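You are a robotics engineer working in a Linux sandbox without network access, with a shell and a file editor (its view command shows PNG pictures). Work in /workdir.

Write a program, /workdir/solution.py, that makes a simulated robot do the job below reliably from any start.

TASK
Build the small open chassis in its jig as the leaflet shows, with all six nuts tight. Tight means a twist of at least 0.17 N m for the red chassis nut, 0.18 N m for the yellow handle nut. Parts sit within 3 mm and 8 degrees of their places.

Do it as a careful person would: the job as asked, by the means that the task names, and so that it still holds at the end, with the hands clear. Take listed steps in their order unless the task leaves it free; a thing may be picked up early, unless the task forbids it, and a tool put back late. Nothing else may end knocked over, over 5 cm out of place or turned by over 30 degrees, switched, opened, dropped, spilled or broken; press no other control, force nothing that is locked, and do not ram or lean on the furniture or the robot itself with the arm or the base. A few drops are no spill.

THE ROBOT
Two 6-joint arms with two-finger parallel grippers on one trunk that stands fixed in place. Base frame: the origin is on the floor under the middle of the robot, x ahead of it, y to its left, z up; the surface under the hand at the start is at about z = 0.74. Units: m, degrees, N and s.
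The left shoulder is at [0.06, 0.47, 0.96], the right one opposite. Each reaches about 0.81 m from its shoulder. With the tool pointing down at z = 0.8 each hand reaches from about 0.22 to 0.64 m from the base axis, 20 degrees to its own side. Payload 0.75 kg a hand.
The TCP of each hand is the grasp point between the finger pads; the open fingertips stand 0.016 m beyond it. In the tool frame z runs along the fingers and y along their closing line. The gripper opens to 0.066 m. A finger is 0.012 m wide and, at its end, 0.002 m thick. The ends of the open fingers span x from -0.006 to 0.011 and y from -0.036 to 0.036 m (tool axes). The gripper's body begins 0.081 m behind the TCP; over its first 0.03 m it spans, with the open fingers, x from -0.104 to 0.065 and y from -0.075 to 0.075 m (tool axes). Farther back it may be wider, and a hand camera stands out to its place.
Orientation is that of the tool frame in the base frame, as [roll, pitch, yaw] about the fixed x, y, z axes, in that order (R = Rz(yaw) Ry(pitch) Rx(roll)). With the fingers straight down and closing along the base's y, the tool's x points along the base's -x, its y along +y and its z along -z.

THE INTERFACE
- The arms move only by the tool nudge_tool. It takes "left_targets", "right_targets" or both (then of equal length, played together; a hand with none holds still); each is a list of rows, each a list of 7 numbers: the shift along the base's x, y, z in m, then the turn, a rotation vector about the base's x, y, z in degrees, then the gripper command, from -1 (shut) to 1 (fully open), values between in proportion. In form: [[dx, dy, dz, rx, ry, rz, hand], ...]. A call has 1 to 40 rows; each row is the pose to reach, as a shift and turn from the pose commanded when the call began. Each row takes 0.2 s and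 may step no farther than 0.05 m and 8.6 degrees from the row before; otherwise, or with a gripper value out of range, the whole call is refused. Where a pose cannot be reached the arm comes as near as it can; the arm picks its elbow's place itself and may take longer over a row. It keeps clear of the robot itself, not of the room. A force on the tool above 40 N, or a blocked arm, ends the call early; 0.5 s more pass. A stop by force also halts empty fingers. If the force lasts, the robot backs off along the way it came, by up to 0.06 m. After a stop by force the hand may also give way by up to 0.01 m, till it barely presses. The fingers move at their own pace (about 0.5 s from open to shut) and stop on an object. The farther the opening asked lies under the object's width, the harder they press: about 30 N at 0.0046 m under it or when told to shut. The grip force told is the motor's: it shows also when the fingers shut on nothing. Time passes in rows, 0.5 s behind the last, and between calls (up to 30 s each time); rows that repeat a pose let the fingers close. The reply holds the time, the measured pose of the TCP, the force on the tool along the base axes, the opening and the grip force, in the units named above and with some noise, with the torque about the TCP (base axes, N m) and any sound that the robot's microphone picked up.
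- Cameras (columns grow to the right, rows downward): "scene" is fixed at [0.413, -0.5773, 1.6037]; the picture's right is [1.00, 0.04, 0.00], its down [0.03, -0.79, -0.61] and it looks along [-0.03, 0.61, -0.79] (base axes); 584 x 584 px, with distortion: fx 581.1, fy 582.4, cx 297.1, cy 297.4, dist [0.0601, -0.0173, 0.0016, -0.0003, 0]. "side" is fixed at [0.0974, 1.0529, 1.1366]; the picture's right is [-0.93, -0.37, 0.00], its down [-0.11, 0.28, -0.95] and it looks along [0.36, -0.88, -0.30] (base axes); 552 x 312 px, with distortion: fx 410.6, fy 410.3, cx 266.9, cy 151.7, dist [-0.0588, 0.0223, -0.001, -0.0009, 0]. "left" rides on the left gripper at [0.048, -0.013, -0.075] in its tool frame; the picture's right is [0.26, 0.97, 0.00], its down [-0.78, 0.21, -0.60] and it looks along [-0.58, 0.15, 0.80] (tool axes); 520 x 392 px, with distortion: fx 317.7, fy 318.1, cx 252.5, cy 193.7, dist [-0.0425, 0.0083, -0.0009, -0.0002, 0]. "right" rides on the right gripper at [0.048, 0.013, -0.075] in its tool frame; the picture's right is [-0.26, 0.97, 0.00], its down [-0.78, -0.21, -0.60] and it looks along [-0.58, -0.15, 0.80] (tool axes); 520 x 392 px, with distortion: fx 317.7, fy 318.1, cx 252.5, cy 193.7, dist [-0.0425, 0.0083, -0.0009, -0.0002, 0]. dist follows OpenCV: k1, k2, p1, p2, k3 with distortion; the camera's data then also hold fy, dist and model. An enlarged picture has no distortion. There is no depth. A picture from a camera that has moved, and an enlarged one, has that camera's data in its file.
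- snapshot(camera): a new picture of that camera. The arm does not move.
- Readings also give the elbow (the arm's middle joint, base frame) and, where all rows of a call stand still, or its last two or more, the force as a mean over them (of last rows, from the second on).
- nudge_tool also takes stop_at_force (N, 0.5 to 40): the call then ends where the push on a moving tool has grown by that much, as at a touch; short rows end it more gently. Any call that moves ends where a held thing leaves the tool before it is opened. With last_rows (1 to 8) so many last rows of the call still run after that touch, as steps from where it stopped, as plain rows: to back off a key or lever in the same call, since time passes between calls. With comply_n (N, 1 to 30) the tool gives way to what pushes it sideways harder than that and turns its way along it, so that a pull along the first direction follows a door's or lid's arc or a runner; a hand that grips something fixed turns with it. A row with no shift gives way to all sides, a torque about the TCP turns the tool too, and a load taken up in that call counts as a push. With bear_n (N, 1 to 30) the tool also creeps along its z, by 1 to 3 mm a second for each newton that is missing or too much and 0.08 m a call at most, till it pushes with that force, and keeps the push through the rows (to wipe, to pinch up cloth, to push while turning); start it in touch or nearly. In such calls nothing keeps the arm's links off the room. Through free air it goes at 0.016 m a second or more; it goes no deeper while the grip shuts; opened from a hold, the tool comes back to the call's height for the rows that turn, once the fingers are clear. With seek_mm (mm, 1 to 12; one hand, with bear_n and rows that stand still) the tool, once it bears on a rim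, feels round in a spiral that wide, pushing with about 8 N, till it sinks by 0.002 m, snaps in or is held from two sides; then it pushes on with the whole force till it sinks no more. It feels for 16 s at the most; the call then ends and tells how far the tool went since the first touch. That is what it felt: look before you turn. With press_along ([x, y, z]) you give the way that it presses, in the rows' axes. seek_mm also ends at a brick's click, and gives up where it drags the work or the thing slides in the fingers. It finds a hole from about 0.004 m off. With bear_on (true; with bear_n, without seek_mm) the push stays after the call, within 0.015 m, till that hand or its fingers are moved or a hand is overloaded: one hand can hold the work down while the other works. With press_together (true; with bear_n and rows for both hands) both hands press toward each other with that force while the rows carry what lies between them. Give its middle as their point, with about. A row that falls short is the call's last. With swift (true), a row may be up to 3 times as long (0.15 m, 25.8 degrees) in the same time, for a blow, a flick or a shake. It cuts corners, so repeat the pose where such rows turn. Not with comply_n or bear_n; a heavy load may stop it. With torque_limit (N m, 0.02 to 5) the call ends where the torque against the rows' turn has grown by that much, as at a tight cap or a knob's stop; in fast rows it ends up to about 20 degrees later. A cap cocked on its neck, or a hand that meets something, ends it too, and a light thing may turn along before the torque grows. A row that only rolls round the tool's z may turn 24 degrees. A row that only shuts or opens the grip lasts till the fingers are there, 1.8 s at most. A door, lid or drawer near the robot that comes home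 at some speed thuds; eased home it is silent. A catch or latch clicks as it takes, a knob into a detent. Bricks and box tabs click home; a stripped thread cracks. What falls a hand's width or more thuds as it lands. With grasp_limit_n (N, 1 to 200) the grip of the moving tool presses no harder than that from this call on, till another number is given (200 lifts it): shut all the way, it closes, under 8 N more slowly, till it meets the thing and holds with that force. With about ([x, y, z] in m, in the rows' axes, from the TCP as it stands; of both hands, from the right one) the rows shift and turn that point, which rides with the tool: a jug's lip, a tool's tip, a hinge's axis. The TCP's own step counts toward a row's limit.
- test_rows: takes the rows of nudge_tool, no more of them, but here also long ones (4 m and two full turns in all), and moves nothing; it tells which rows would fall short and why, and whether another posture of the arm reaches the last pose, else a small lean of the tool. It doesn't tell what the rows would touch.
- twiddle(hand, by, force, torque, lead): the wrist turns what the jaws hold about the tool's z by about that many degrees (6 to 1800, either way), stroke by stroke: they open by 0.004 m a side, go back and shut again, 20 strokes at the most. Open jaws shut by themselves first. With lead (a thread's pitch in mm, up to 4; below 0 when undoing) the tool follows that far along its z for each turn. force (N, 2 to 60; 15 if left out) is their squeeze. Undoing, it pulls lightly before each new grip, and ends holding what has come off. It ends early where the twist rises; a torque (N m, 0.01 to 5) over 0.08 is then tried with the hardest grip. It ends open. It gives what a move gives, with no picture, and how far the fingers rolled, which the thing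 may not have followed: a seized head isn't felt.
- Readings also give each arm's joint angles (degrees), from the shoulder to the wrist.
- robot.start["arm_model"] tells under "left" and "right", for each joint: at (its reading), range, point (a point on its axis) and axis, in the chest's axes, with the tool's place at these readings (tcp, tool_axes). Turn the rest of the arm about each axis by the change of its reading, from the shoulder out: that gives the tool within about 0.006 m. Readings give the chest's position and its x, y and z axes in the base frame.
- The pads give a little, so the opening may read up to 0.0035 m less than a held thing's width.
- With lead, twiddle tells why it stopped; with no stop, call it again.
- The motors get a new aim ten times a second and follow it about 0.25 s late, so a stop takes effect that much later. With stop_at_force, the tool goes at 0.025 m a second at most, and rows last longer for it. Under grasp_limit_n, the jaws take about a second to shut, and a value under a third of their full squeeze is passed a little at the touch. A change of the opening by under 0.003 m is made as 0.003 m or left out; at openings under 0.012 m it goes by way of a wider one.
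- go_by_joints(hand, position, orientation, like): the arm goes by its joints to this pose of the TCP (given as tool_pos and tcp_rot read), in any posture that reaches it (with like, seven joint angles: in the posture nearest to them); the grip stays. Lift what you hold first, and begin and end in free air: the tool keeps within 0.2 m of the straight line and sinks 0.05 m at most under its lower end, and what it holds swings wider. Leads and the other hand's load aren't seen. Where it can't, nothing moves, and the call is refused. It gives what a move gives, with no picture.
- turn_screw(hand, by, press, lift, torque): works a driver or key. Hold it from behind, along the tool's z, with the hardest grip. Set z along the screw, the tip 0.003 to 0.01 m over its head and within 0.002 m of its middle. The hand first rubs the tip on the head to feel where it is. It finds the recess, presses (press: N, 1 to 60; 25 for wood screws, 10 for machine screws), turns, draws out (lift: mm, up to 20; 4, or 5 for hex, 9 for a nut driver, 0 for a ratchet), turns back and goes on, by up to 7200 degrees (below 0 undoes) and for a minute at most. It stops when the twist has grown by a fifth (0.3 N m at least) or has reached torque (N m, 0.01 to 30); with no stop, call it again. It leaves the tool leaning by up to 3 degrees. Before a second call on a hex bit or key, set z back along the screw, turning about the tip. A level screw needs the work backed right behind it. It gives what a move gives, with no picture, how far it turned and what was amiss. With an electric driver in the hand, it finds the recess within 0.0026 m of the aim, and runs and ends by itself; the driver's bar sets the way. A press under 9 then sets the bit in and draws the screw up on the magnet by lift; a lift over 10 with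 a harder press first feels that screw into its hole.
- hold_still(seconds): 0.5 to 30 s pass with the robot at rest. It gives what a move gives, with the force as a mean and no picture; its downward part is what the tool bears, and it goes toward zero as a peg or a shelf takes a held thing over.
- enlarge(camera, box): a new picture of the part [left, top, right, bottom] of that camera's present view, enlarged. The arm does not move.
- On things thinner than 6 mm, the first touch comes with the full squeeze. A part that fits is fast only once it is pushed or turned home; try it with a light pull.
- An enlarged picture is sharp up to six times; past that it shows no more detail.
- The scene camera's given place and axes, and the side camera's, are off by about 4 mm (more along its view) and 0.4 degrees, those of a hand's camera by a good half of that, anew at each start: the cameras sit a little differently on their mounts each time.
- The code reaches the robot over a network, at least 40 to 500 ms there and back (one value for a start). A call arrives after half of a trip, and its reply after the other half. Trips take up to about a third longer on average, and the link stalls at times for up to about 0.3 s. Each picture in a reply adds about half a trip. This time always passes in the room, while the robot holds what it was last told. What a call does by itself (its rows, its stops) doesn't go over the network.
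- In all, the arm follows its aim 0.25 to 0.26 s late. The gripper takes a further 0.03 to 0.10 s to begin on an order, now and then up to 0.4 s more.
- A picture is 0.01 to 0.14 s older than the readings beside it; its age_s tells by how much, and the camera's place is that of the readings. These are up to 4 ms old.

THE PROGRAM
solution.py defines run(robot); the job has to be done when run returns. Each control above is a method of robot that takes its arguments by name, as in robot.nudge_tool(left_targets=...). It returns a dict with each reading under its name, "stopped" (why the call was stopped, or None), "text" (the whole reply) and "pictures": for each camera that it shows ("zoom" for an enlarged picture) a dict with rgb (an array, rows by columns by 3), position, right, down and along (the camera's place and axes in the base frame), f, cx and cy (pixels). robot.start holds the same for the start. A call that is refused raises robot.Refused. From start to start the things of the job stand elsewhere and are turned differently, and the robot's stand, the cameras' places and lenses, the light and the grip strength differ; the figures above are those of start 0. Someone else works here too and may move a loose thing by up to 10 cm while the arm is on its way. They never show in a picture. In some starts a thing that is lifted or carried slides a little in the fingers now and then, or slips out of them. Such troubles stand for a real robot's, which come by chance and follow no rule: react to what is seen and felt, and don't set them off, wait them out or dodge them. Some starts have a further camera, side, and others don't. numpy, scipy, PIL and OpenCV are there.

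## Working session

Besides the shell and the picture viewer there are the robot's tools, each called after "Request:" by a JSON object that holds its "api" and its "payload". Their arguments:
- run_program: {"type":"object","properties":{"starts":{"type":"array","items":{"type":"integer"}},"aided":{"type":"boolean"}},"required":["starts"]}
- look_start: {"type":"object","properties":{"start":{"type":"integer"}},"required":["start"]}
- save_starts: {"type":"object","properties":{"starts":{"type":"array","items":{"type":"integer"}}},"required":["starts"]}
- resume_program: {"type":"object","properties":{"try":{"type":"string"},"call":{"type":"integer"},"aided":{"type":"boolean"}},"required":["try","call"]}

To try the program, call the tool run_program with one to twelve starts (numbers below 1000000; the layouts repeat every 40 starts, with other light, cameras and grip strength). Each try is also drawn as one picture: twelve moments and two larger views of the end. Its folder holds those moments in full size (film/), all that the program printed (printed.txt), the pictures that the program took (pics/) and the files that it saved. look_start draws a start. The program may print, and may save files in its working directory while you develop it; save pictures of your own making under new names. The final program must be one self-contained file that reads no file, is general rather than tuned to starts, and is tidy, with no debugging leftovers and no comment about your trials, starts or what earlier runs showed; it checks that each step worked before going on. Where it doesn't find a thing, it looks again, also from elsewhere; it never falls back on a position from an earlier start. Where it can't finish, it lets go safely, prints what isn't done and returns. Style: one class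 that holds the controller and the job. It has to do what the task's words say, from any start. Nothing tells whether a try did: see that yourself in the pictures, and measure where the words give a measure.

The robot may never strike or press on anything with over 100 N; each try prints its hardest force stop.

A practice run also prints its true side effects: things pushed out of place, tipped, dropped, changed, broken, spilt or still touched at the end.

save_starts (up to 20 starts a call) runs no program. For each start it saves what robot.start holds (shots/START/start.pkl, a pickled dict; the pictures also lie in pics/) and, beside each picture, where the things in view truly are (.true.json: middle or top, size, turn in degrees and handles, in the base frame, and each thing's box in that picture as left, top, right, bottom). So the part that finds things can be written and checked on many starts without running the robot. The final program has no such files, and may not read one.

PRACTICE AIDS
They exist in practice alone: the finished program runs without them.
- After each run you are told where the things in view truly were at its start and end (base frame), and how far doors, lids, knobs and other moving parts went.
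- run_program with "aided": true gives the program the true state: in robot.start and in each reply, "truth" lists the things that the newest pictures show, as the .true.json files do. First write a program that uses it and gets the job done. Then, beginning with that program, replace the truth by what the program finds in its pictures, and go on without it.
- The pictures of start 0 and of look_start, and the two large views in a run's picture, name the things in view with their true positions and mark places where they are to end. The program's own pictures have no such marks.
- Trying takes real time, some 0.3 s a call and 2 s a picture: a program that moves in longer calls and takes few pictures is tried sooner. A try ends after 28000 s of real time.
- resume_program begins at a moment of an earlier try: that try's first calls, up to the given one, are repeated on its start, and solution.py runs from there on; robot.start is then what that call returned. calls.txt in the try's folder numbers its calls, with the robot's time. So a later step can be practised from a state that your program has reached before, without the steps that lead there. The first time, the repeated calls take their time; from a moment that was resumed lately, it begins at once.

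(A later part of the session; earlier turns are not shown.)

```bash
cd /workdir && cat src/f3_planning.py src/f4_handling.py
```

```text
    # ------------------------------------------------------------ planning

    def furniture(self):
        return [new_body("stand", np.eye(4)), new_body("bench", self.jig.pose), self.jig, self.leaflet]

    def standing(self, *left_out):
        """The parts that stand on the table or in the jig."""
        left_out = [*left_out, *(arm.held for arm in self.arms.values())]
        return [part for part in self.parts if not any(part is other for other in left_out)]

    def scene(self, *left_out):
        return obstacles(self.furniture() + self.standing(*left_out))

    def hand_bodies(self, arm, tool, gap):
        return [Record(shape=shape, pose=tool, blur=0) for shape in (draw_gripper(round(gap / MM)), CAMERA_SHAPES[arm.hand])]

    def moving_bodies(self, arm, q):
        """The arm with what it holds."""
        bodies = self.arm_bodies(arm, q)
        return bodies + ([new_body(arm.held.kind, bodies[0].pose @ arm.grasp)] if arm.held else [])

    def rough_joints(self, arm, tools):
        return joints_for(inverse(arm.base) @ tools) - arm.errors[:6]

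    def reach_costs(self, arm, tools, rise):
        """The strain of reaching tool poses from above."""
        above = tools.copy()
        above[..., 2, 3] += rise
        q, q_above = self.rough_joints(arm, tools), self.rough_joints(arm, above)
        return np.where(np.abs(q - q_above).max(-1) < 60 * DEG, np.maximum(strain(q), strain(q_above)), np.inf)

    def new_stop(self, name, grasps, where, rise, play, scene, cost=0.0, place=None, part=None):
        """A spot where a part is taken or left, with the open fingers' play on each side.
        It knows the tool's pose for each grasp and each like way of turning the part there."""
        tools = where @ like_turns(name) @ grasps.poses[:, None]
        return Record(name=name, grasps=grasps, where=where, play=play, scene=scene, cost=cost, place=place, part=part, known={},
                      tools=tools, reach={hand: self.reach_costs(arm, tools, rise) for hand, arm in self.arms.items()})

    def best_turn(self, stop, hand, grasp):
        """The cost and the tool pose of the best way to use a grasp at a stop, crowding counted in."""
        if (hand, grasp) not in stop.known:
            best, costs = (np.inf, None), stop.reach[hand][grasp]
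            for turn in np.argsort(costs):
                if costs[turn] >= best[0]:
                    break
                tool, gap = stop.tools[grasp, turn], stop.grasps.widths[grasp] + 2 * stop.play
                room = clearance(self.hand_bodies(self.arms[hand], tool, gap), stop.scene, 8 * MM)
                cost = costs[turn] + 0.4 * (8 * MM / room - 1) ** 1.5 if room > LEAST_ROOM else np.inf
                best = min(best, (cost, tool), key=lambda option: option[0])
            stop.known[hand, grasp] = best
        return stop.known[hand, grasp]

    def grasp_cost(self, name, hand, grasp):
        """How awkward a grasp is; infinite if the part itself is in the gripper's way."""
        if (name, hand, grasp) not in self.grasp_costs:
            grasps = grasps_for(name)
            hands = self.hand_bodies(self.arms[hand], grasps.poses[grasp], grasps.widths[grasp] + 8 * MM)
            room = clearance(hands, obstacles([new_body(name, np.eye(4))]))
            self.grasp_costs[name, hand, grasp] = grasps.costs[grasp] + (0 if room > 3.5 * MM else 3 if room > 0.3 * MM else np.inf)
        return self.grasp_costs[name, hand, grasp]

    def shun(self, carry, extra):
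        """Makes a grasp and those like it dearer, as they stay unless it works out."""
        name = carry.source.name
        for grasp, tool in enumerate(grasps_for(name).poses):
            if norm(difference(tool, carry.grasp) * [1, 1, 1, 0.1, 0.1, 0.1]) < 0.022:
                self.grasp_costs[name, carry.arm.hand, grasp] = self.grasp_cost(name, carry.arm.hand, grasp) + extra

    def best_carry(self, sources, targets, bound=np.inf):
        """The cheapest way for one hand to take a part from a source to a target, or None."""
        options, best = [], None
        for source, target, hand in itertools.product(sources, targets, HANDS):
            least = source.grasps.costs + source.reach[hand].min(1) + target.reach[hand].min(1) + source.cost + target.cost
            options += [(least[grasp], source, target, hand, grasp) for grasp in np.nonzero(least < bound)[0]]
        for least, source, target, hand, grasp in sorted(options, key=lambda option: option[0]):
            if least >= bound:
                break
            cost = self.grasp_cost(source.name, hand, grasp) + source.cost + target.cost
            for stop in (source, target):
                cost += self.best_turn(stop, hand, grasp)[0] if cost < bound else 0
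            if cost < bound:
                bound = cost
                best = Record(cost=cost, arm=self.arms[hand], source=source, target=target, grasp=source.grasps.poses[grasp],
                              width=source.grasps.widths[grasp], take=source.known[hand, grasp][1], tries=0)
        return best

    def place_stop(self, name, grasps, place, scene):
        return self.new_stop(name, grasps, self.jig.pose @ place, KINDS[name].depth + 0.03, RELEASE_PLAY, scene, place=place)

    def free_stops(self, part, grasps, rest):
        """Stops on the table, clear of everything, where a part can be put down in a resting pose.
        Half of them lie where both hands reach best, the others are spread out."""
        around, scene = obstacles([self.jig, self.leaflet] + self.standing(part)), self.scene(part)
        yaws, options = np.arange(0, 360 / rest.turns, 22.5) * DEG, []
        for spot, yaw in itertools.product(level_grid(np.arange(-0.19, 0.1, 0.02), np.arange(-0.42, 0.43, 0.02)), yaws):
            body = new_body(part.kind, self.jig.pose @ pose(spot, rot_z(yaw)) @ rest.pose)
            corners = apply(inverse(self.jig.pose), box_corners(body))
            if corners[:, 0].min() > -0.215 and np.abs(corners[:, 1]).max() < 0.51:
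                options.append(body)
        central = sorted(options, key=lambda body: body.pose[0, 3] + 1.5 * abs(body.pose[1, 3]))
        spread = [options[k] for k in np.argsort(np.arange(len(options)) * 0.618034 % 1)]
        stops = []
        for bodies in (central, spread):
            rooms = ((body, clearance([body], around, 25 * MM)) for body in bodies)
            for body, room in itertools.islice((pair for pair in rooms if pair[1] > 10 * MM), 40):
                stops.append(self.new_stop(part.kind, grasps, body.pose, 0.1, OPEN_PLAY, scene, 0.5 * (25 * MM / room - 1)))
        return stops

    def best_chain(self, sources, targets, rest):
        """The first carry of the cheapest way from a source to a target: direct, or by way of a rest on the table."""
        best = self.best_carry(sources, targets)
        bound = best.cost if best else np.inf
        for source in sources if bound > RELAY_COST else []:
            for stop in self.free_stops(source.part, source.grasps, rest):
                second = self.best_carry([stop], targets, bound - RELAY_COST)
                first = second and self.best_carry([source], [stop], bound - RELAY_COST - second.cost)
                if first:
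                    best, bound = first, first.cost + second.cost + RELAY_COST
        return best

    def plan(self, name):
        """The next carry for a kind of part. What lies on the jig goes first, and so do the places farthest off."""
        kind, grasps, parts = KINDS[name], grasps_for(name), self.loose(name)
        parts = [part for part in parts if self.over_jig(core_of(part))] or parts
        sources = [self.new_stop(name, grasps, part.pose, 0.1, OPEN_PLAY, self.scene(part), part=part) for part in parts]
        for place in sorted(self.open_places(name), key=self.remoteness, reverse=True):
            scene = self.scene(*(part for part in parts if self.over_jig(core_of(part))))
            carry = self.best_chain(sources, [self.place_stop(name, grasps, place, scene)], kind.rests[0])
            if carry:
                return carry
        for source in sources:
            carry = self.best_chain([source], self.free_stops(source.part, grasps, kind.rests[0]), kind.rests[1])
            if carry:
                return carry
        raise RuntimeError(f"no hand can get at a {kind.title}")

    def remoteness(self, place):
        return min(norm(arm.base[:2, 3] - (self.jig.pose @ place)[:2, 3]) for arm in self.arms.values())

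    def landing(self, arm):
        """Where the held part goes, and its pose there: as planned if the grasp as it now is allows, else on the table.
        The fingers are judged a little drawn back, since their tips may be flush with the part's underside."""
        part, target = arm.held, arm.carry.target
        grasp = pose(EZ * 3.5 * MM) @ arm.grasp
        grasps = Record(poses=inverse(grasp)[None], widths=[arm.carry.width])

        def options():
            if target.place is not None and arm.carry.tries < 3:
                yield [self.place_stop(part.kind, grasps, target.place, self.scene())]
            if target.place is None:
                yield [self.new_stop(part.kind, grasps, target.where, 0.1, RELEASE_PLAY, self.scene())]
            for rest in KINDS[part.kind].rests:
                yield self.free_stops(part, grasps, rest)
        for stops in options():
            stop = min(stops, key=lambda stop: stop.cost + self.best_turn(stop, arm.hand, 0)[0], default=None)
            if stop and stop.known[arm.hand, 0][1] is not None:
                return stop.place, stop.known[arm.hand, 0][1] @ grasp
        raise RuntimeError(f"the {KINDS[part.kind].title} cannot be put down anywhere")

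    # ------------------------------------------------------------ travelling

    def lowest(self, arm, q):
        """How far over the table the hand and its load are in a posture."""
        gripper, camera, _, _, *load = self.moving_bodies(arm, q)
        return min(apply(body.pose, body.shape.cloud)[:, 2].min() for body in (gripper, camera, *load)) - TABLE

    def route(self, arm, goal):
        """A path that leads up, across over the tops of all loose parts, and down to a posture; None if none is clear."""
        scene = obstacles(self.furniture() + self.standing() + self.arm_bodies(self.other(arm)))
        needs = [max(CRUISE - self.lowest(arm, q), 0) for q in (arm.q, goal)]
        routes = []
        for first, last, fold in itertools.product((0, 0.04, 0.08, 0.16), (0, 0.04, 0.08, 0.16), (0, 0.35, 0.7, 1)):
            up, down = hoist(arm.q, needs[0] + first), hoist(goal, needs[1] + last)[::-1]
            routes.append((up, [up[-1], folded(up[-1], fold), folded(down[0], fold), down[0]], down))
        routes.sort(key=lambda legs: leg_lengths(sum(legs, [])).sum())
        for room, (up, across, down) in itertools.product((14 * MM, 6 * MM), routes):
            postures = sweep(across, 0.02)
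            postures = [postures[k] for k in np.argsort(np.arange(len(postures)) * 0.618034 % 1)]
            if all(leeway(q) > -2 * DEG and self.lowest(arm, q) > CRUISE - 0.01
                   and clearance(self.moving_bodies(arm, q), scene, 0.02) > room for q in postures):
                return [q for leg in (up, across, down) if leg_lengths(leg).sum() > MM for q in sweep(leg)] + [goal]
        return None

    def travel(self, arm, goal, gap=None):
        """Goes to a posture, and there sets the fingers to a gap."""
        arm.base = moved(arm.shoulder, arm.errors[6:12])
        self.update_tool(arm)
        path = self.route(arm, goal)
        if path is None:
            raise RuntimeError(f"the {arm.hand} arm finds no clear way")
        self.follow(arm, path, learn=0.3)
        self.expect(arm, self.tool_at(arm, goal), 0.012)
        if gap is not None and abs(gap - arm.gap) > 2 * MM:
            self.set_gap(arm, gap)

    def parkings(self, arm):
        """Folded postures out of the way; those first that hide least of the table's middle from the fixed cameras."""
        middle = level_grid(np.arange(0.3, 0.66, 0.03), np.arange(-0.24, 0.3, 0.03)) + EZ * (TABLE + 0.05)
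        postures = [np.array([np.sign(arm.base[1, 3]) * swing, -35, 125, 0, 80, 0]) * DEG for swing in (60, 90, 30, 0)]
        return sorted(postures, key=lambda q: sum(hidden(middle, eye.pose[:3, 3], world_solids(self.arm_bodies(arm, q))).sum()
                                                  for eye in self.eyes.values()))

    def park(self, arm):
        if np.abs(arm.q - arm.parking).max() > 5 * DEG:
            self.travel(arm, arm.parking)

    # ------------------------------------------------------------ measuring

    def fit(self, views, movers, start=3 * MM):
        """Fits the views' eyes, what is built so far, and the movers, each of which comes with its doubt."""
        built = [part for part in self.placed() if not any(part is body for body, _ in movers)]
        movers = movers + [(part, on_table(0.5 * MM, 0.6 * DEG)) for part in built]
        bodies = [body for body, _ in movers]
        priors = [(thing, thing.pose, doubt) for thing, doubt in movers + [(view.eye, view.eye.doubt) for view in views]]
        return fit_edges(views, [self.jig] + bodies, priors, [self.leaflet] + self.standing(*bodies), start)

    def correct(self, arm, eye):
        """Sets the arm's whole frame off so that its camera is where it was measured; this holds nearby."""
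        held = arm.held and arm.held.pose
        arm.base = eye.pose @ inverse(self.tool_at(arm, eye.q) @ arm.mount) @ arm.base
        if arm.held:
            arm.grasp = inverse(self.tool_at(arm, eye.q)) @ held
        self.update_tool(arm)

    def confirm(self, arm, part):
        """Finds a part anew from above it, since it or its neighbours may have been moved."""
        before, spots = part.pose, self.table_spots(2.5 * MM)
        views = [self.look(arm.hand), self.look_round("scene", core_of(part), 0.13)]
        self.doubt_parts(self.loose(), views)
        self.forget(part)
        guesses = [new_body(part.kind, before) for _ in range(2)]
        for view, guess in zip(views, guesses):
            fit_edges([view], [guess], [(guess, before, on_table(8 * MM, 8 * DEG))], self.masks(), 5 * MM)
        found = [guess for guess in guesses if guess.match > MATCHED]
        for view in views:
            found += self.candidates(view, spots[norm(spots - before[:3, 3] * [1, 1, 0] - EZ * TABLE) < 0.13], False)
        known = len(self.parts)
        self.adopt(found, views, MATCHED + 0.06)
        near = [new for new in self.parts[known:] if new.kind == part.kind and norm((new.pose - before)[:3, 3]) < 12 * MM]
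        if not near:
            raise RuntimeError(f"the {KINDS[part.kind].title} is not where it was")
        self.forget(near[0])
        self.parts.append(part)
        part.pose = min(near[0].pose @ like_turns(part.kind), key=lambda turned: norm(difference(turned, before)[3:]))

    def locate(self, arm, part, start):
        """Measures a loose part and its neighbours with the hand's own camera."""
        view = self.look(arm.hand, box_corners(part), 0.012 + start)
        near = [other for other in self.loose() if other is not part and in_picture(view, project(view, box_corners(other))[0]).any()]
        self.fit([view], [(part, on_table(2 * start, 6 * DEG))] + [(other, on_table(3 * MM, 3 * DEG)) for other in near], start)
        self.correct(arm, view.eye)
        if part.match < 0.3:
            raise RuntimeError(f"the hand's camera does not see the {KINDS[part.kind].title}")

    def measure(self, arm, part, goal, thorough=False):
        """Measures a part in or at the hand against the jig and what is built in it, with every camera that sees it.
        Where it is not found at once, or if asked to be thorough, it also tries slips in the fingers."""
        points, before = np.vstack([box_corners(part), box_corners(new_body(part.kind, goal))]), part.pose
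        views = [self.look(camera, points, 0.03) for camera in (arm.hand, *self.eyes)]
        self.fit(views, [(part, in_space(2 * MM, 2 * DEG))])
        if arm.held and (thorough or part.match < 0.5):
            tips = arm.tool @ pose(FINGERTIP)
            slips = [new_body(part.kind, tips @ pose(np.array([x, 0, z]) * MM, rot_y(tilt * DEG)) @ inverse(tips) @ before)
                     for x, z, tilt in itertools.product((-16, -8, 0, 8, 16), (-8, 0, 8), (-24, -12, 0, 12, 24))]
            for slip in slips:
                fit_edges(views, [slip], [(slip, slip.pose, in_space(4 * MM, 6 * DEG))], self.masks(), 4 * MM)
            part.pose = max([part, *slips], key=lambda body: body.match * body.seen / (body.seen + 20)).pose
            self.fit(views, [(part, in_space(2 * MM, 2 * DEG))], 2 * MM)
        self.correct(arm, views[0].eye)
        for eye in self.eyes.values():
            eye.doubt = eye.covariance + in_space(0.1 * MM, 0.005 * DEG)
        if part.match < 0.35:
            raise RuntimeError(f"the cameras do not see the {KINDS[part.kind].title} where it should be")
        return views[0].eye

    def seat_for(self, name, nominal):
        """A nominal seat, shifted and turned onto the pegs as they stand."""
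        holes = apply(nominal, KINDS[name].holes)
        pegs = [(peg, part) for part in self.placed() for peg in apply(part.pose, KINDS[part.kind].pegs)]
        mates = [min(pegs, key=lambda peg: norm((peg[0] - hole)[:2])) for hole in holes] if name != "foot" else []
        if not mates:
            return nominal
        ends = np.array([peg for peg, _ in mates])
        heading = np.arctan2(*(ends[-1] - ends[0])[1::-1]) if len(ends) > 1 else yaw_of(mates[0][1].pose)
        turn = 0 if KINDS[name].nut else wrap(heading - yaw_of(nominal), np.pi / 2)
        return moved(nominal, np.r_[(ends - holes).mean(0)[:2], 0, 0, 0, turn])

    @staticmethod
    def height_over(part, seat):
        """How far the higher of the part's holes is over its seat."""
        return apply(part.pose, KINDS[part.kind].holes)[:, 2].max() - seat[2, 3]

    # ------------------------------------------------------------ taking and leaving

    def pick(self, carry):
        arm, part = carry.arm, carry.source.part
        self.park(self.other(arm))
        self.focus, grasp, tips = core_of(part), inverse(part.pose) @ carry.take, pose(FINGERTIP)
        gap, q = carry.width + 2 * OPEN_PLAY, self.joints_to(arm, carry.take)
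        postures = sorted(self.viewpoints(arm, self.focus, (0.22, 0.27, 0.33)), key=lambda other: leg_lengths([q, other])[0])
        self.travel(arm, next((other for other in postures[:6] if self.route(arm, other)), hoist(q, CRUISE)[-1]), FULL_GAP)
        self.confirm(arm, part)
        if (clearance(self.hand_bodies(arm, part.pose @ grasp, gap), self.scene(part)) < 0
                or leeway(self.joints_to(arm, part.pose @ grasp)) < -DEG):
            raise RuntimeError(f"the {KINDS[part.kind].title} cannot be taken as planned")
        self.set_gap(arm, gap)
        self.travel(arm, self.joints_to(arm, backed(part.pose @ grasp, 0.048)))
        self.locate(arm, part, 4 * MM)
        goal = part.pose @ grasp @ tips
        self.move(arm, backed(part.pose @ grasp, 0.033), raised(part.pose @ grasp, 5 * MM), step=0.012)
        self.expect(arm, raised(part.pose @ grasp, 5 * MM), 6 * MM)
        self.settle(arm, tips, goal, 0.02, 1.2 * MM)
        self.dip(arm, tips, goal[2, 3] + 0.5 * MM)
        self.set_gap(arm, 0, rows=4, grasp_limit_n=200)
        if not carry.width - 4 * MM < arm.gap < carry.width + 3 * MM:
            raise RuntimeError(f"the fingers did not close on the {KINDS[part.kind].title}")
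        centred = inverse(arm.tool) @ part.pose
        centred[1, 3] -= apply(centred, grasp[:3, 3])[1]
        arm.held, arm.grasp, arm.carry = part, centred, carry
        self.rise(arm, 0.03)

    def deliver(self, arm):
        """Takes the held part to its place, or to a spot on the table."""
        place, goal = self.landing(arm)
        arm.carry.tries += 1
        self.park(self.other(arm))
        if place is None:
            self.put_down(arm, goal)
        else:
            self.insert(arm, goal)
        if arm.carry.tries == 1:
            self.shun(arm.carry, -1)

    def put_down(self, arm, goal):
        self.travel(arm, self.joints_to(arm, raised(goal, 0.015) @ inverse(arm.grasp)))
        self.measure(arm, arm.held, goal)
        self.move(arm, raised(goal, 4 * MM) @ inverse(arm.grasp), raised(goal, -1.5 * MM) @ inverse(arm.grasp), step=4 * MM)
        part = self.release(arm, goal)
        self.locate(arm, part, 4 * MM)

    def insert(self, arm, nominal):
        """Sets the held part over its pegs or pocket, sees that it has entered, and lowers it onto its seat."""
        part, kind = arm.held, KINDS[arm.held.kind]
        self.travel(arm, self.joints_to(arm, raised(nominal, kind.depth + 0.012) @ inverse(arm.grasp)))
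        self.measure(arm, part, nominal, arm.carry.tries > 1)
        for attempt, probe in enumerate(PROBES):
            seat = self.enter(arm, nominal, probe)
            if self.height_over(part, seat) < kind.depth - ENTERED:
                break
            self.move(arm, raised(arm.tool, 8 * MM), step=4 * MM)
            self.measure(arm, part, nominal, attempt == 1)
        else:
            raise RuntimeError(f"the {kind.title} does not enter its place")
        self.push_home(arm, seat)
        self.release(arm, raised(seat, NUT_RUN - 2 * MM) if kind.nut else seat)
        self.measure(arm, part, seat)
        part.place, part.tight, part.tries = self.place_of(part), False, []
        if part.place is None:
            raise RuntimeError(f"the {kind.title} has not stayed in its place")
        part.pose = pose([*part.pose[:2, 3], (part.pose if kind.nut else seat)[2, 3]], rot_z(yaw_of(part.pose)))

    def enter(self, arm, nominal, probe):
        """Lines the held part up just over its pegs, or by a probe's offset beside them, and dips it; returns its seat."""
        part, kind = arm.held, KINDS[arm.held.kind]
        for count in range(4):
            seat, before = self.seat_for(part.kind, nominal), part.pose
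            self.settle(arm, arm.grasp, pose(probe + EZ * kind.depth) @ seat, kind.lever, 0.35 * MM)
            if count and norm(difference(part.pose, before) * [1, 1, 1, 0.1, 0.1, 0.1]) < 3 * MM:
                break
            self.measure(arm, part, nominal)
        for depth in (3 * MM, 5 * MM):
            self.dip(arm, arm.grasp, seat[2, 3] + kind.depth - depth)
            self.measure(arm, part, nominal)
            if not 0.4 * MM < kind.depth - self.height_over(part, seat) < ENTERED:
                break
        return self.seat_for(part.kind, nominal)

    def push_home(self, arm, seat):
        """Slides the held part down its pegs; where it catches, it is wriggled. A nut goes only as far as the thread."""
        part, kind = arm.held, KINDS[arm.held.kind]
        end = raised(seat, NUT_RUN - 1.5 * MM) if kind.nut else seat
        for attempt in range(4):
            height = self.height_over(part, end)
            if height > 1.2 * MM:
                wriggle = [pose([x * MM, y * MM, height - 2 * MM], rot_z(yaw * MM / (kind.lever + 0.01)))
                           for x, y, yaw in attempt * np.array([[1, 1, 1], [-1, 1, -1], [-1, -1, 1], [1, -1, -1]])]
                steps = [*(wriggle if attempt else []), pose([0, 0, -1.5 * MM])]
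                self.move(arm, *(end @ step @ inverse(arm.grasp) for step in steps), step=2 * MM if attempt else 6 * MM)
                self.measure(arm, part, seat)
            if self.height_over(part, end) <= (SEATED - 0.2 * MM if attempt else 1.2 * MM):
                return
        raise RuntimeError(f"the {kind.title} does not go down onto its seat")

    def release(self, arm, where):
        """Lets go of the held part, which is to stay where it is said to be, and lifts the hand off it."""
        part, arm.held = arm.held, None
        part.pose, self.focus = where, where[:3, 3]
        self.set_gap(arm, arm.carry.width + 2 * RELEASE_PLAY, rows=3)
        self.withdraw(arm)
        return part
```

```bash
cd /workdir && cat src/f6_job.py src/f2_seeing.py src/f2b_survey.py
```

```text
    # ------------------------------------------------------------ the leaflet's steps

    def prepare(self):
        """Finds the jig and the leaflet, measures cameras and arms against the jig, and finds the parts."""
        for arm in self.arms.values():
            self.take_aim(arm)
            self.calibrate_mount(arm)
        for k, camera in itertools.product(range(4), self.eyes):
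            for arm in self.arms.values():
                arm.parking = self.parkings(arm)[k]
                self.follow(arm, sweep([arm.q, arm.parking]), learn=0.3)
            self.jig = self.find_jig(camera)
            if self.jig.match > MATCHED:
                break
        else:
            raise RuntimeError("the jig is not in sight")
        self.leaflet = new_body("leaflet", self.jig.pose @ pose([0.12, 0, 0]))
        self.calibrate_eyes()
        self.find_leaflet()
        for arm in self.arms.values():
            self.calibrate_arm(arm)
            self.park(arm)
        self.survey()
        self.prepared = True

    def take_stock(self):
        """After a setback: frees and lifts the hands, and looks at what has become of the parts."""
        focus = self.focus
        for arm in self.arms.values():
            if arm.held and not self.holds(arm):
                focus = arm.tool[:3, 3]
                self.forget(arm.held)
                arm.held = None
        for arm in self.arms.values():
            if not arm.held and arm.grip < -0.99:
                self.set_gap(arm, arm.gap + 2 * OPEN_PLAY, rows=3)
            if self.lowest(arm, arm.q) < CRUISE - 0.01:
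                self.rise(arm, CRUISE - self.lowest(arm, arm.q))
        if not any(arm.held for arm in self.arms.values()):
            self.survey(focus)

    def next_step(self):
        """Does what comes next by the leaflet, and tells whether there was anything to do."""
        holders = [arm for arm in self.arms.values() if arm.held]
        slack = [part for part in self.placed() if KINDS[part.kind].nut and not part.tight]
        name = next((name for name in KINDS if self.open_places(name)), None)
        if holders:
            self.deliver(holders[0])
        elif slack:
            self.tighten(slack[0])
        elif name and not self.loose(name):
            raise RuntimeError(f"a {KINDS[name].title} is not to be found")
        elif name:
            carry = self.plan(name)
            self.shun(carry, 1)
            self.pick(carry)
        return bool(holders or slack or name)

    def build(self):
        """Works through the steps, taking stock after each setback, and ends with free hands."""
        idle, done = 0, 0
        while idle < 24:
            try:
                if not self.prepared:
                    self.prepare()
                elif self.upset:
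                    self.take_stock()
                elif not self.next_step():
                    break
                self.upset = False
            except (RuntimeError, ValueError, self.robot.Refused) as setback:
                self.report(setback)
                self.upset = True
            progress = sum(1 + part.tight for part in self.placed())
            idle, done = (0, progress) if progress > done else (idle + 1, done)
        self.leave()

    def report(self, setback):
        print(f"Setback: {setback}")

    def leave(self):
        """Puts down what is still held, takes the hands away, and says what is not done."""
        for arm in self.arms.values():
            try:
                if arm.held:
                    arm.carry.tries = 3
                    self.deliver(arm)
                if self.prepared:
                    self.park(arm)
            except (RuntimeError, ValueError, self.robot.Refused) as setback:
                self.report(setback)
        undone = [f"{len(self.open_places(name))} x {kind.title} not in place" for name, kind in KINDS.items() if self.open_places(name)]
        undone += [f"{KINDS[part.kind].title} not tight" for part in self.placed() if KINDS[part.kind].nut and not part.tight]
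        print("Not done: " + "; ".join(undone) if undone else "The chassis is built and its six nuts are tight.")


def run(robot):
    ChassisBuilder(robot).build()
    # ------------------------------------------------------------ seeing

    def other(self, arm):
        return self.arms[HANDS[arm.hand == "left"]]

    def arm_bodies(self, arm, q=None, gap=None):
        """The gripper, its camera, the upper arm and the forearm."""
        upper, fore, tool = (arm.base @ frame for frame in links(self.bent(arm.errors, arm.q if q is None else q)))
        shapes = draw_gripper(round((arm.gap if gap is None else gap) / MM)), CAMERA_SHAPES[arm.hand], *LINK_SHAPES
        return [Record(shape=shape, pose=frame, blur=2 * MM) for shape, frame in zip(shapes, (tool, tool, upper, fore))]

    def screens(self):
        """The robot, as far as it can hide things."""
        return [body for arm in self.arms.values() for body in self.arm_bodies(arm)]

    def eye_of(self, camera):
        if camera in self.eyes:
            return self.eyes[camera]
        arm = self.arms[camera]
        return Record(pose=arm.tool @ arm.mount, q=arm.q, doubt=in_space(1.5 * MM, 0.25 * DEG))

    def window(self, camera, eye, points, margin):
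        """The box of a camera's picture that holds the points with a margin round them, or None."""
        lens = self.lenses[camera]
        size = np.array(lens.rgb.shape[1::-1])
        pixels, depth = project(Record(eye=eye, f=lens.f, centre=lens.centre), points)
        room = (margin * lens.f / depth)[:, None]
        low, high = np.maximum((pixels - room).min(0), 0), np.minimum((pixels + room).max(0), size)
        if (high - low).min() < 8:
            return None
        span = np.ceil(size * np.clip(((high - low) / size).max(), 1 / 6, 1))
        corner = np.clip((low + high - span) / 2, 0, size - span).round()
        return [int(v) for v in (*corner, *(corner + span))]

    def look(self, camera, points=None, margin=0.01, eye=None):
        """A new view from a camera, enlarged to the points if there are any."""
        eye = eye or self.eye_of(camera)
        whole = [0, 0, *self.lenses[camera].rgb.shape[1::-1]]
        box = whole if points is None else self.window(camera, eye, np.reshape(points, (-1, 3)), margin) or whole
        picture = next(iter(self.robot.enlarge(camera=camera, box=box)["pictures"].values()))
        if camera in self.arms:
            arm = self.arms[camera]
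            tool = inverse(arm.shoulder) @ camera_pose(picture) @ inverse(arm.given_mount)
            arm.q = arm.q + np.linalg.lstsq(np.vstack([jacobian(arm.q), 0.02 * np.eye(6)]),
                                            np.r_[difference(tool, forward(arm.q)), np.zeros(6)], rcond=None)[0]
            self.update_tool(arm)
            eye.pose, eye.q = arm.tool @ arm.mount, arm.q
        return make_view(picture, eye, self.screens())

    def find_jig(self, camera):
        """Looks for the wooden plate; its pose then is the frame that all else is measured in."""
        xs, ys = np.arange(0.2, 0.8, 0.004), np.arange(-0.45, 0.55, 0.004)
        image, valid = plan_view(self.look(camera), TABLE + JIG_TOP * MM, xs, ys)
        wood = (paint_match(WOOD, image) * valid).astype(np.float32)
        score = cv2.boxFilter(wood, -1, (61, 43)) * 2.4 - cv2.boxFilter(wood, -1, (73, 55)) * 1.6
        i, j = np.unravel_index(score.argmax(), score.shape)
        guess = pose([xs[i], ys[j], TABLE])
        view = self.look(camera, box_corners(new_body("jig", guess)), 0.03)
        tries = [new_body("jig", guess @ pose(shift, rot_z(yaw * DEG)))
                 for yaw in (0, -8, 8) for shift in level_grid((-0.02, 0, 0.02), (-0.02, 0, 0.02))]
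        for jig in tries:
            fit_edges([view], [jig], [(jig, jig.pose, on_table(0.02, 0.2))], start=8 * MM)
        return max(tries, key=lambda jig: jig.match)

    def find_leaflet(self):
        """Fits the leaflet, which leans behind the jig and must not be touched."""
        views = [self.look(camera) for camera in self.eyes]
        tries = [new_body("leaflet", self.jig.pose @ pose(shift)) for shift in level_grid((0.11, 0.13), np.linspace(-0.08, 0.08, 11))]
        for leaflet in tries:
            fit_edges(views, [leaflet], [(leaflet, leaflet.pose, on_table(0.015, 1 * DEG))], start=8 * MM)
        self.leaflet = max(tries, key=lambda leaflet: leaflet.match)

    def calibrate_mount(self, arm):
        """Finds how the hand's camera truly sits, from the fingers' edges."""
        eye = Record(pose=arm.mount)
        view = self.look(arm.hand)
        view.eye, view.screens = eye, []
        fingers = Record(shape=draw_gripper(round(arm.gap / MM, 1)), pose=np.eye(4))
        fit_edges([view], [fingers], [(eye, arm.given_mount, in_space(1.7 * MM, 0.15 * DEG))], start=4 * MM)
        if fingers.match > 0.3:
            arm.mount = eye.pose

    def viewing_tool(self, arm, spot, distance, yaw, lean):
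        """The tool pose whose camera sees a spot from a distance, a little above the middle of its picture."""
        turn = tool_turn(yaw, lean)
        return pose(spot - turn @ apply(arm.mount, unit(np.array([0, -0.2, 1])) * distance), turn)

    def sight_jig(self, arm, doubt):
        """Measures the hand's camera against the jig and learns the arm's errors from it."""
        view = self.look(arm.hand, box_corners(self.jig), doubt + 0.01)
        eye, expected = view.eye, view.eye.pose
        if doubt > 0.01:
            aim_roughly(view, self.jig, doubt)
        fit_edges([view], [self.jig], [(eye, expected, in_space(0.02, 0.1))], start=6 * MM)
        if eye.match > MATCHED:
            self.learn_sighting(arm, eye)

    def viewpoints(self, arm, spot, distances):
        """Postures, high and clear of the furniture, from which the hand's camera sees a spot; steep views first."""
        heading, scene, postures = np.arctan2(*(spot - arm.base[:3, 3])[1::-1]), obstacles(self.furniture()), []
        for lean, yaw, distance in itertools.product(range(-20, 46, 10), (0, -20, 20, -40, 40, -60, 60), distances):
            q = self.joints_to(arm, self.viewing_tool(arm, spot, distance, heading + yaw * DEG, lean * DEG))
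            if leeway(q) > 8 * DEG and self.lowest(arm, q) > 0.15 and clearance(self.moving_bodies(arm, q), scene, 0.06) > 0.05:
                postures.append(q)
        return np.array(postures)

    def calibrate_arm(self, arm):
        """Sights the jig from five postures that are as unlike as can be."""
        postures = self.viewpoints(arm, self.jig.pose[:3, 3], (0.25, 0.3, 0.36))
        apart = -norm(postures - postures.mean(0))
        for count in range(9):
            q = postures[apart.argmax()]
            apart = np.minimum(apart, norm(postures - q)) if count else norm(postures - q)
            if self.route(arm, q):
                self.travel(arm, q)
                self.sight_jig(arm, 0.04 if len(arm.sightings) < 2 else 8 * MM)
            if len(arm.sightings) >= 5:
                return
        raise RuntimeError(f"the {arm.hand} hand's camera does not find the jig")

    def calibrate_eyes(self):
        """Measures the fixed cameras against the jig."""
        for camera, eye in self.eyes.items():
            view = self.look(camera, box_corners(self.jig), 0.03)
            if camera != "scene":
                aim_roughly(view, self.jig, 0.02)
            self.fit([view], [], 4 * MM)
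            eye.doubt = eye.covariance + in_space(0.3 * MM, 0.02 * DEG)

    # ------------------------------------------------------------ finding the parts

    def missing(self, name):
        return len(KINDS[name].places) - sum(part.kind == name for part in self.parts)

    def placed(self, name=None):
        return [part for part in self.standing() if part.place is not None and name in (None, part.kind)]

    def loose(self, name=None):
        return [part for part in self.standing() if part.place is None and name in (None, part.kind)]

    def open_places(self, name):
        return [place for place in KINDS[name].places if not any(part.place is place for part in self.placed(name))]

    def forget(self, part):
        self.parts = [other for other in self.parts if other is not part]

    def over_jig(self, points):
        return (np.abs(apply(inverse(self.jig.pose), points)[..., :2]) < [0.09, 0.125]).all(-1)

    def table_spots(self, step):
        return apply(self.jig.pose, level_grid(np.arange(-0.225, 0.305, step), np.arange(-0.53, 0.53, step)))

    def masks(self, *left_out):
        """The known things, a little larger than they are, so that they hide their own edges from a search."""
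        return [self.leaflet] + [Record(shape=part.shape, pose=part.pose, blur=1.5 * MM) for part in self.standing(*left_out)]

    def candidates(self, view, spots, toppled):
        """Where the view suggests that missing parts are; toppled ones may lie any way up, and on what is built."""
        spots = spots[in_picture(view, project(view, spots)[0], -60)]
        if not len(spots):
            return []
        maps, over = search_maps(view, view.f / np.median(project(view, spots)[1])), self.over_jig(spots)
        tops = [JIG_TOP] + [top for name, top in SHELVES if self.placed(name)]
        levels = [spots[~over]] + [spots[over] + EZ * top * MM for top in tops if toppled]
        solids = world_solids([self.leaflet, *view.screens, *self.standing()])
        found = [part for name, kind in KINDS.items() if self.missing(name) for rest in kind.rests[:None if toppled else 1]
                 for level in levels for part in search(view, maps, name, rest, level, solids, self.missing(name) + 2)]
        for part in found:
            fit_edges([view], [part], [(part, part.pose, on_table(3 * MM, 4 * DEG))], [self.leaflet], 1.2 * MM)
        return [part for part in found if part.match > 0.4]

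    def place_of(self, part):
        """The open place that a part sits in, or None; a nut may still have to be run down."""
        kind = KINDS[part.kind]
        for place in self.open_places(part.kind):
            off = inverse(self.jig.pose @ place) @ part.pose
            if (norm(off[:2, 3]) < 4.5 * MM and -SEATED < off[2, 3] < (NUT_RUN + MM if kind.nut else SEATED)
                    and tilt_of(off) < 6 * DEG and abs(wrap(yaw_of(off), 2 * np.pi / kind.turns)) < 7.6 * DEG):
                return place
        return None

    def adopt(self, candidates, views, least=FOUND):
        """Takes the candidates that the views agree on for parts, the surest first; they then explain their edges."""
        distinct = []
        for part in sorted(candidates, key=lambda part: -part.match * part.seen / (part.seen + 20)):
            if all(other.kind != part.kind or norm(core_of(other) - core_of(part)) > 8 * MM
                   or norm(other.pose[:3, 2] - part.pose[:3, 2]) > 0.1 for other in distinct):
                part.worth, part.judged = np.inf, None
                distinct.append(part)
        while distinct:
            part = distinct.pop(int(np.argmax([part.worth for part in distinct])))
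            if not self.missing(part.kind) or overlaps(part, [self.leaflet] + self.loose()):
                continue
            if part.judged == len(self.parts):
                part.place = self.place_of(part)
                self.parts.append(part)
                continue
            part.worth, part.judged = agreement(views, part, self.masks()), len(self.parts)
            if part.worth > least:
                distinct.append(part)

    def covered(self, part):
        """Whether a later part is built on over this one, which then cannot have left its place."""
        def spots(body):
            return apply(body.pose, np.vstack([KINDS[body.kind].holes, KINDS[body.kind].pegs]))[:, :2]
        return part.place is not None and any(norm(spots(part)[:, None] - spots(other)).min() < 5 * MM
                                              for other in self.placed() if other.place[2, 3] > part.place[2, 3])

    def doubt_parts(self, parts, views):
        """Forgets those of the parts that the views should show plainly but do not."""
        for part in parts:
            others, matches = [self.leaflet] + self.standing(part), []
            for view in views:
                shown = len(visible_samples(view, part, world_solids([part, *others, *view.screens])).pick)
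                if (view.f * MM / norm(view.eye.pose[:3, 3] - part.pose[:3, 3]) > 0.7
                        and shown > max(20, 0.6 * len(visible_samples(boundless(view), part, world_solids([part])).pick))):
                    matches.append(agreement([view], part, others, 4 * MM))
            if max(matches, default=1) < (MATCHED if part.place is None else 0.3):
                self.forget(part)

    def in_sight(self, view, spots):
        solids = world_solids([self.leaflet, *view.screens])
        return np.all([in_picture(view, project(view, points)[0], 10) & ~hidden(points, view.eye.pose[:3, 3], solids)
                       for points in (spots, spots + EZ * 0.05)], axis=0)

    def look_round(self, camera, spot, span=0.16):
        return self.look(camera, spot + span * level_grid((-1, 1), (-1, 1)) + EZ * 0.03, 0.02)

    def overlook(self, spot, spots, wanted):
        """Takes a hand's camera to where it sees most of the wanted spots, and returns its view."""
        arm = min(self.arms.values(), key=lambda arm: (arm.held is not None, norm(arm.base[:3, 3] - spot)))
        self.park(self.other(arm))

        def worth(q):
            lens, eye = self.lenses[arm.hand], Record(pose=self.tool_at(arm, q) @ arm.mount)
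            view = Record(eye=eye, f=lens.f, centre=lens.centre, rgb=lens.rgb, screens=self.arm_bodies(arm, q, FULL_GAP))
            return (wanted * np.minimum(0.4 / norm(spots - eye.pose[:3, 3]), 1) ** 4) @ self.in_sight(view, spots)
        postures = sorted(self.viewpoints(arm, spot, (0.3, 0.38)), key=worth, reverse=True)
        q = next((q for q in postures[:8] if self.route(arm, q)), None)
        if q is not None:
            self.travel(arm, q, FULL_GAP)
        return self.look_round(arm.hand, spot)

    def survey(self, focus=None):
        """Looks from ever new places till every part is found. A focus is where something went wrong."""
        spots, fine = self.table_spots(0.02), self.table_spots(2.5 * MM)
        if focus is None:
            wanted = 1.0 - self.over_jig(spots)
            tiles = [apply(self.jig.pose, [x, side * y, 0]) for side in (-1, 1) for x, y in ((-0.07, 0.14), (-0.09, 0.4), (0.16, 0.38))]
            fresh = [self.look_round("scene", tile) for tile in tiles]
        else:
            focus = np.r_[focus[:2], TABLE]
            wanted = 0.02 + np.exp(-(norm(spots - focus) / 0.12) ** 2)
            fresh = [self.overlook(focus, spots, wanted)] + [self.look_round(camera, focus) for camera in self.eyes]
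        wanted[hidden(spots - EZ * MM, self.leaflet.pose[:3, 3] + EZ * 10, world_solids([self.leaflet]))] = 0
        views, found = [], []
        for count in range(12):
            views += fresh
            self.doubt_parts([part for part in self.standing() if not self.covered(part)], fresh)
            toppled = focus is not None or count > 5
            for view in fresh:
                wanted[self.in_sight(view, spots)] *= 0.2
                found += self.candidates(view, fine, toppled)
            self.adopt(found + (self.askew(found, views) if toppled else []), views, FOUND - 0.01 * count)
            if not any(self.missing(name) for name in KINDS):
                return
            spot = spots[(np.exp(-(norm(spots[:, None] - spots) / 0.08) ** 2) @ wanted).argmax()]
            fresh = [self.overlook(spot, spots, wanted), self.look_round("scene", spot)]
            wanted *= 1 - 0.5 * np.exp(-(norm(spots - spot) / 0.1) ** 2)

    def askew(self, found, views):
        """Further candidates: those found and those at the next open places, set free to shift and tilt."""
        guesses = [part for part in found if self.missing(part.kind)]
        guesses += [new_body(name, raised(self.jig.pose @ place, height)) for name in KINDS if self.missing(name)
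                    for place in self.open_places(name) for height in np.arange(0, KINDS[name].depth + 5 * MM, 6 * MM)]
        parts = [new_body(guess.kind, guess.pose) for guess in guesses]
        for part in parts:
            fit_edges(views, [part], [(part, part.pose, in_space(5 * MM, 8 * DEG))], self.masks(), 5 * MM)
        return [part for part in parts if part.match > 0.4]
```

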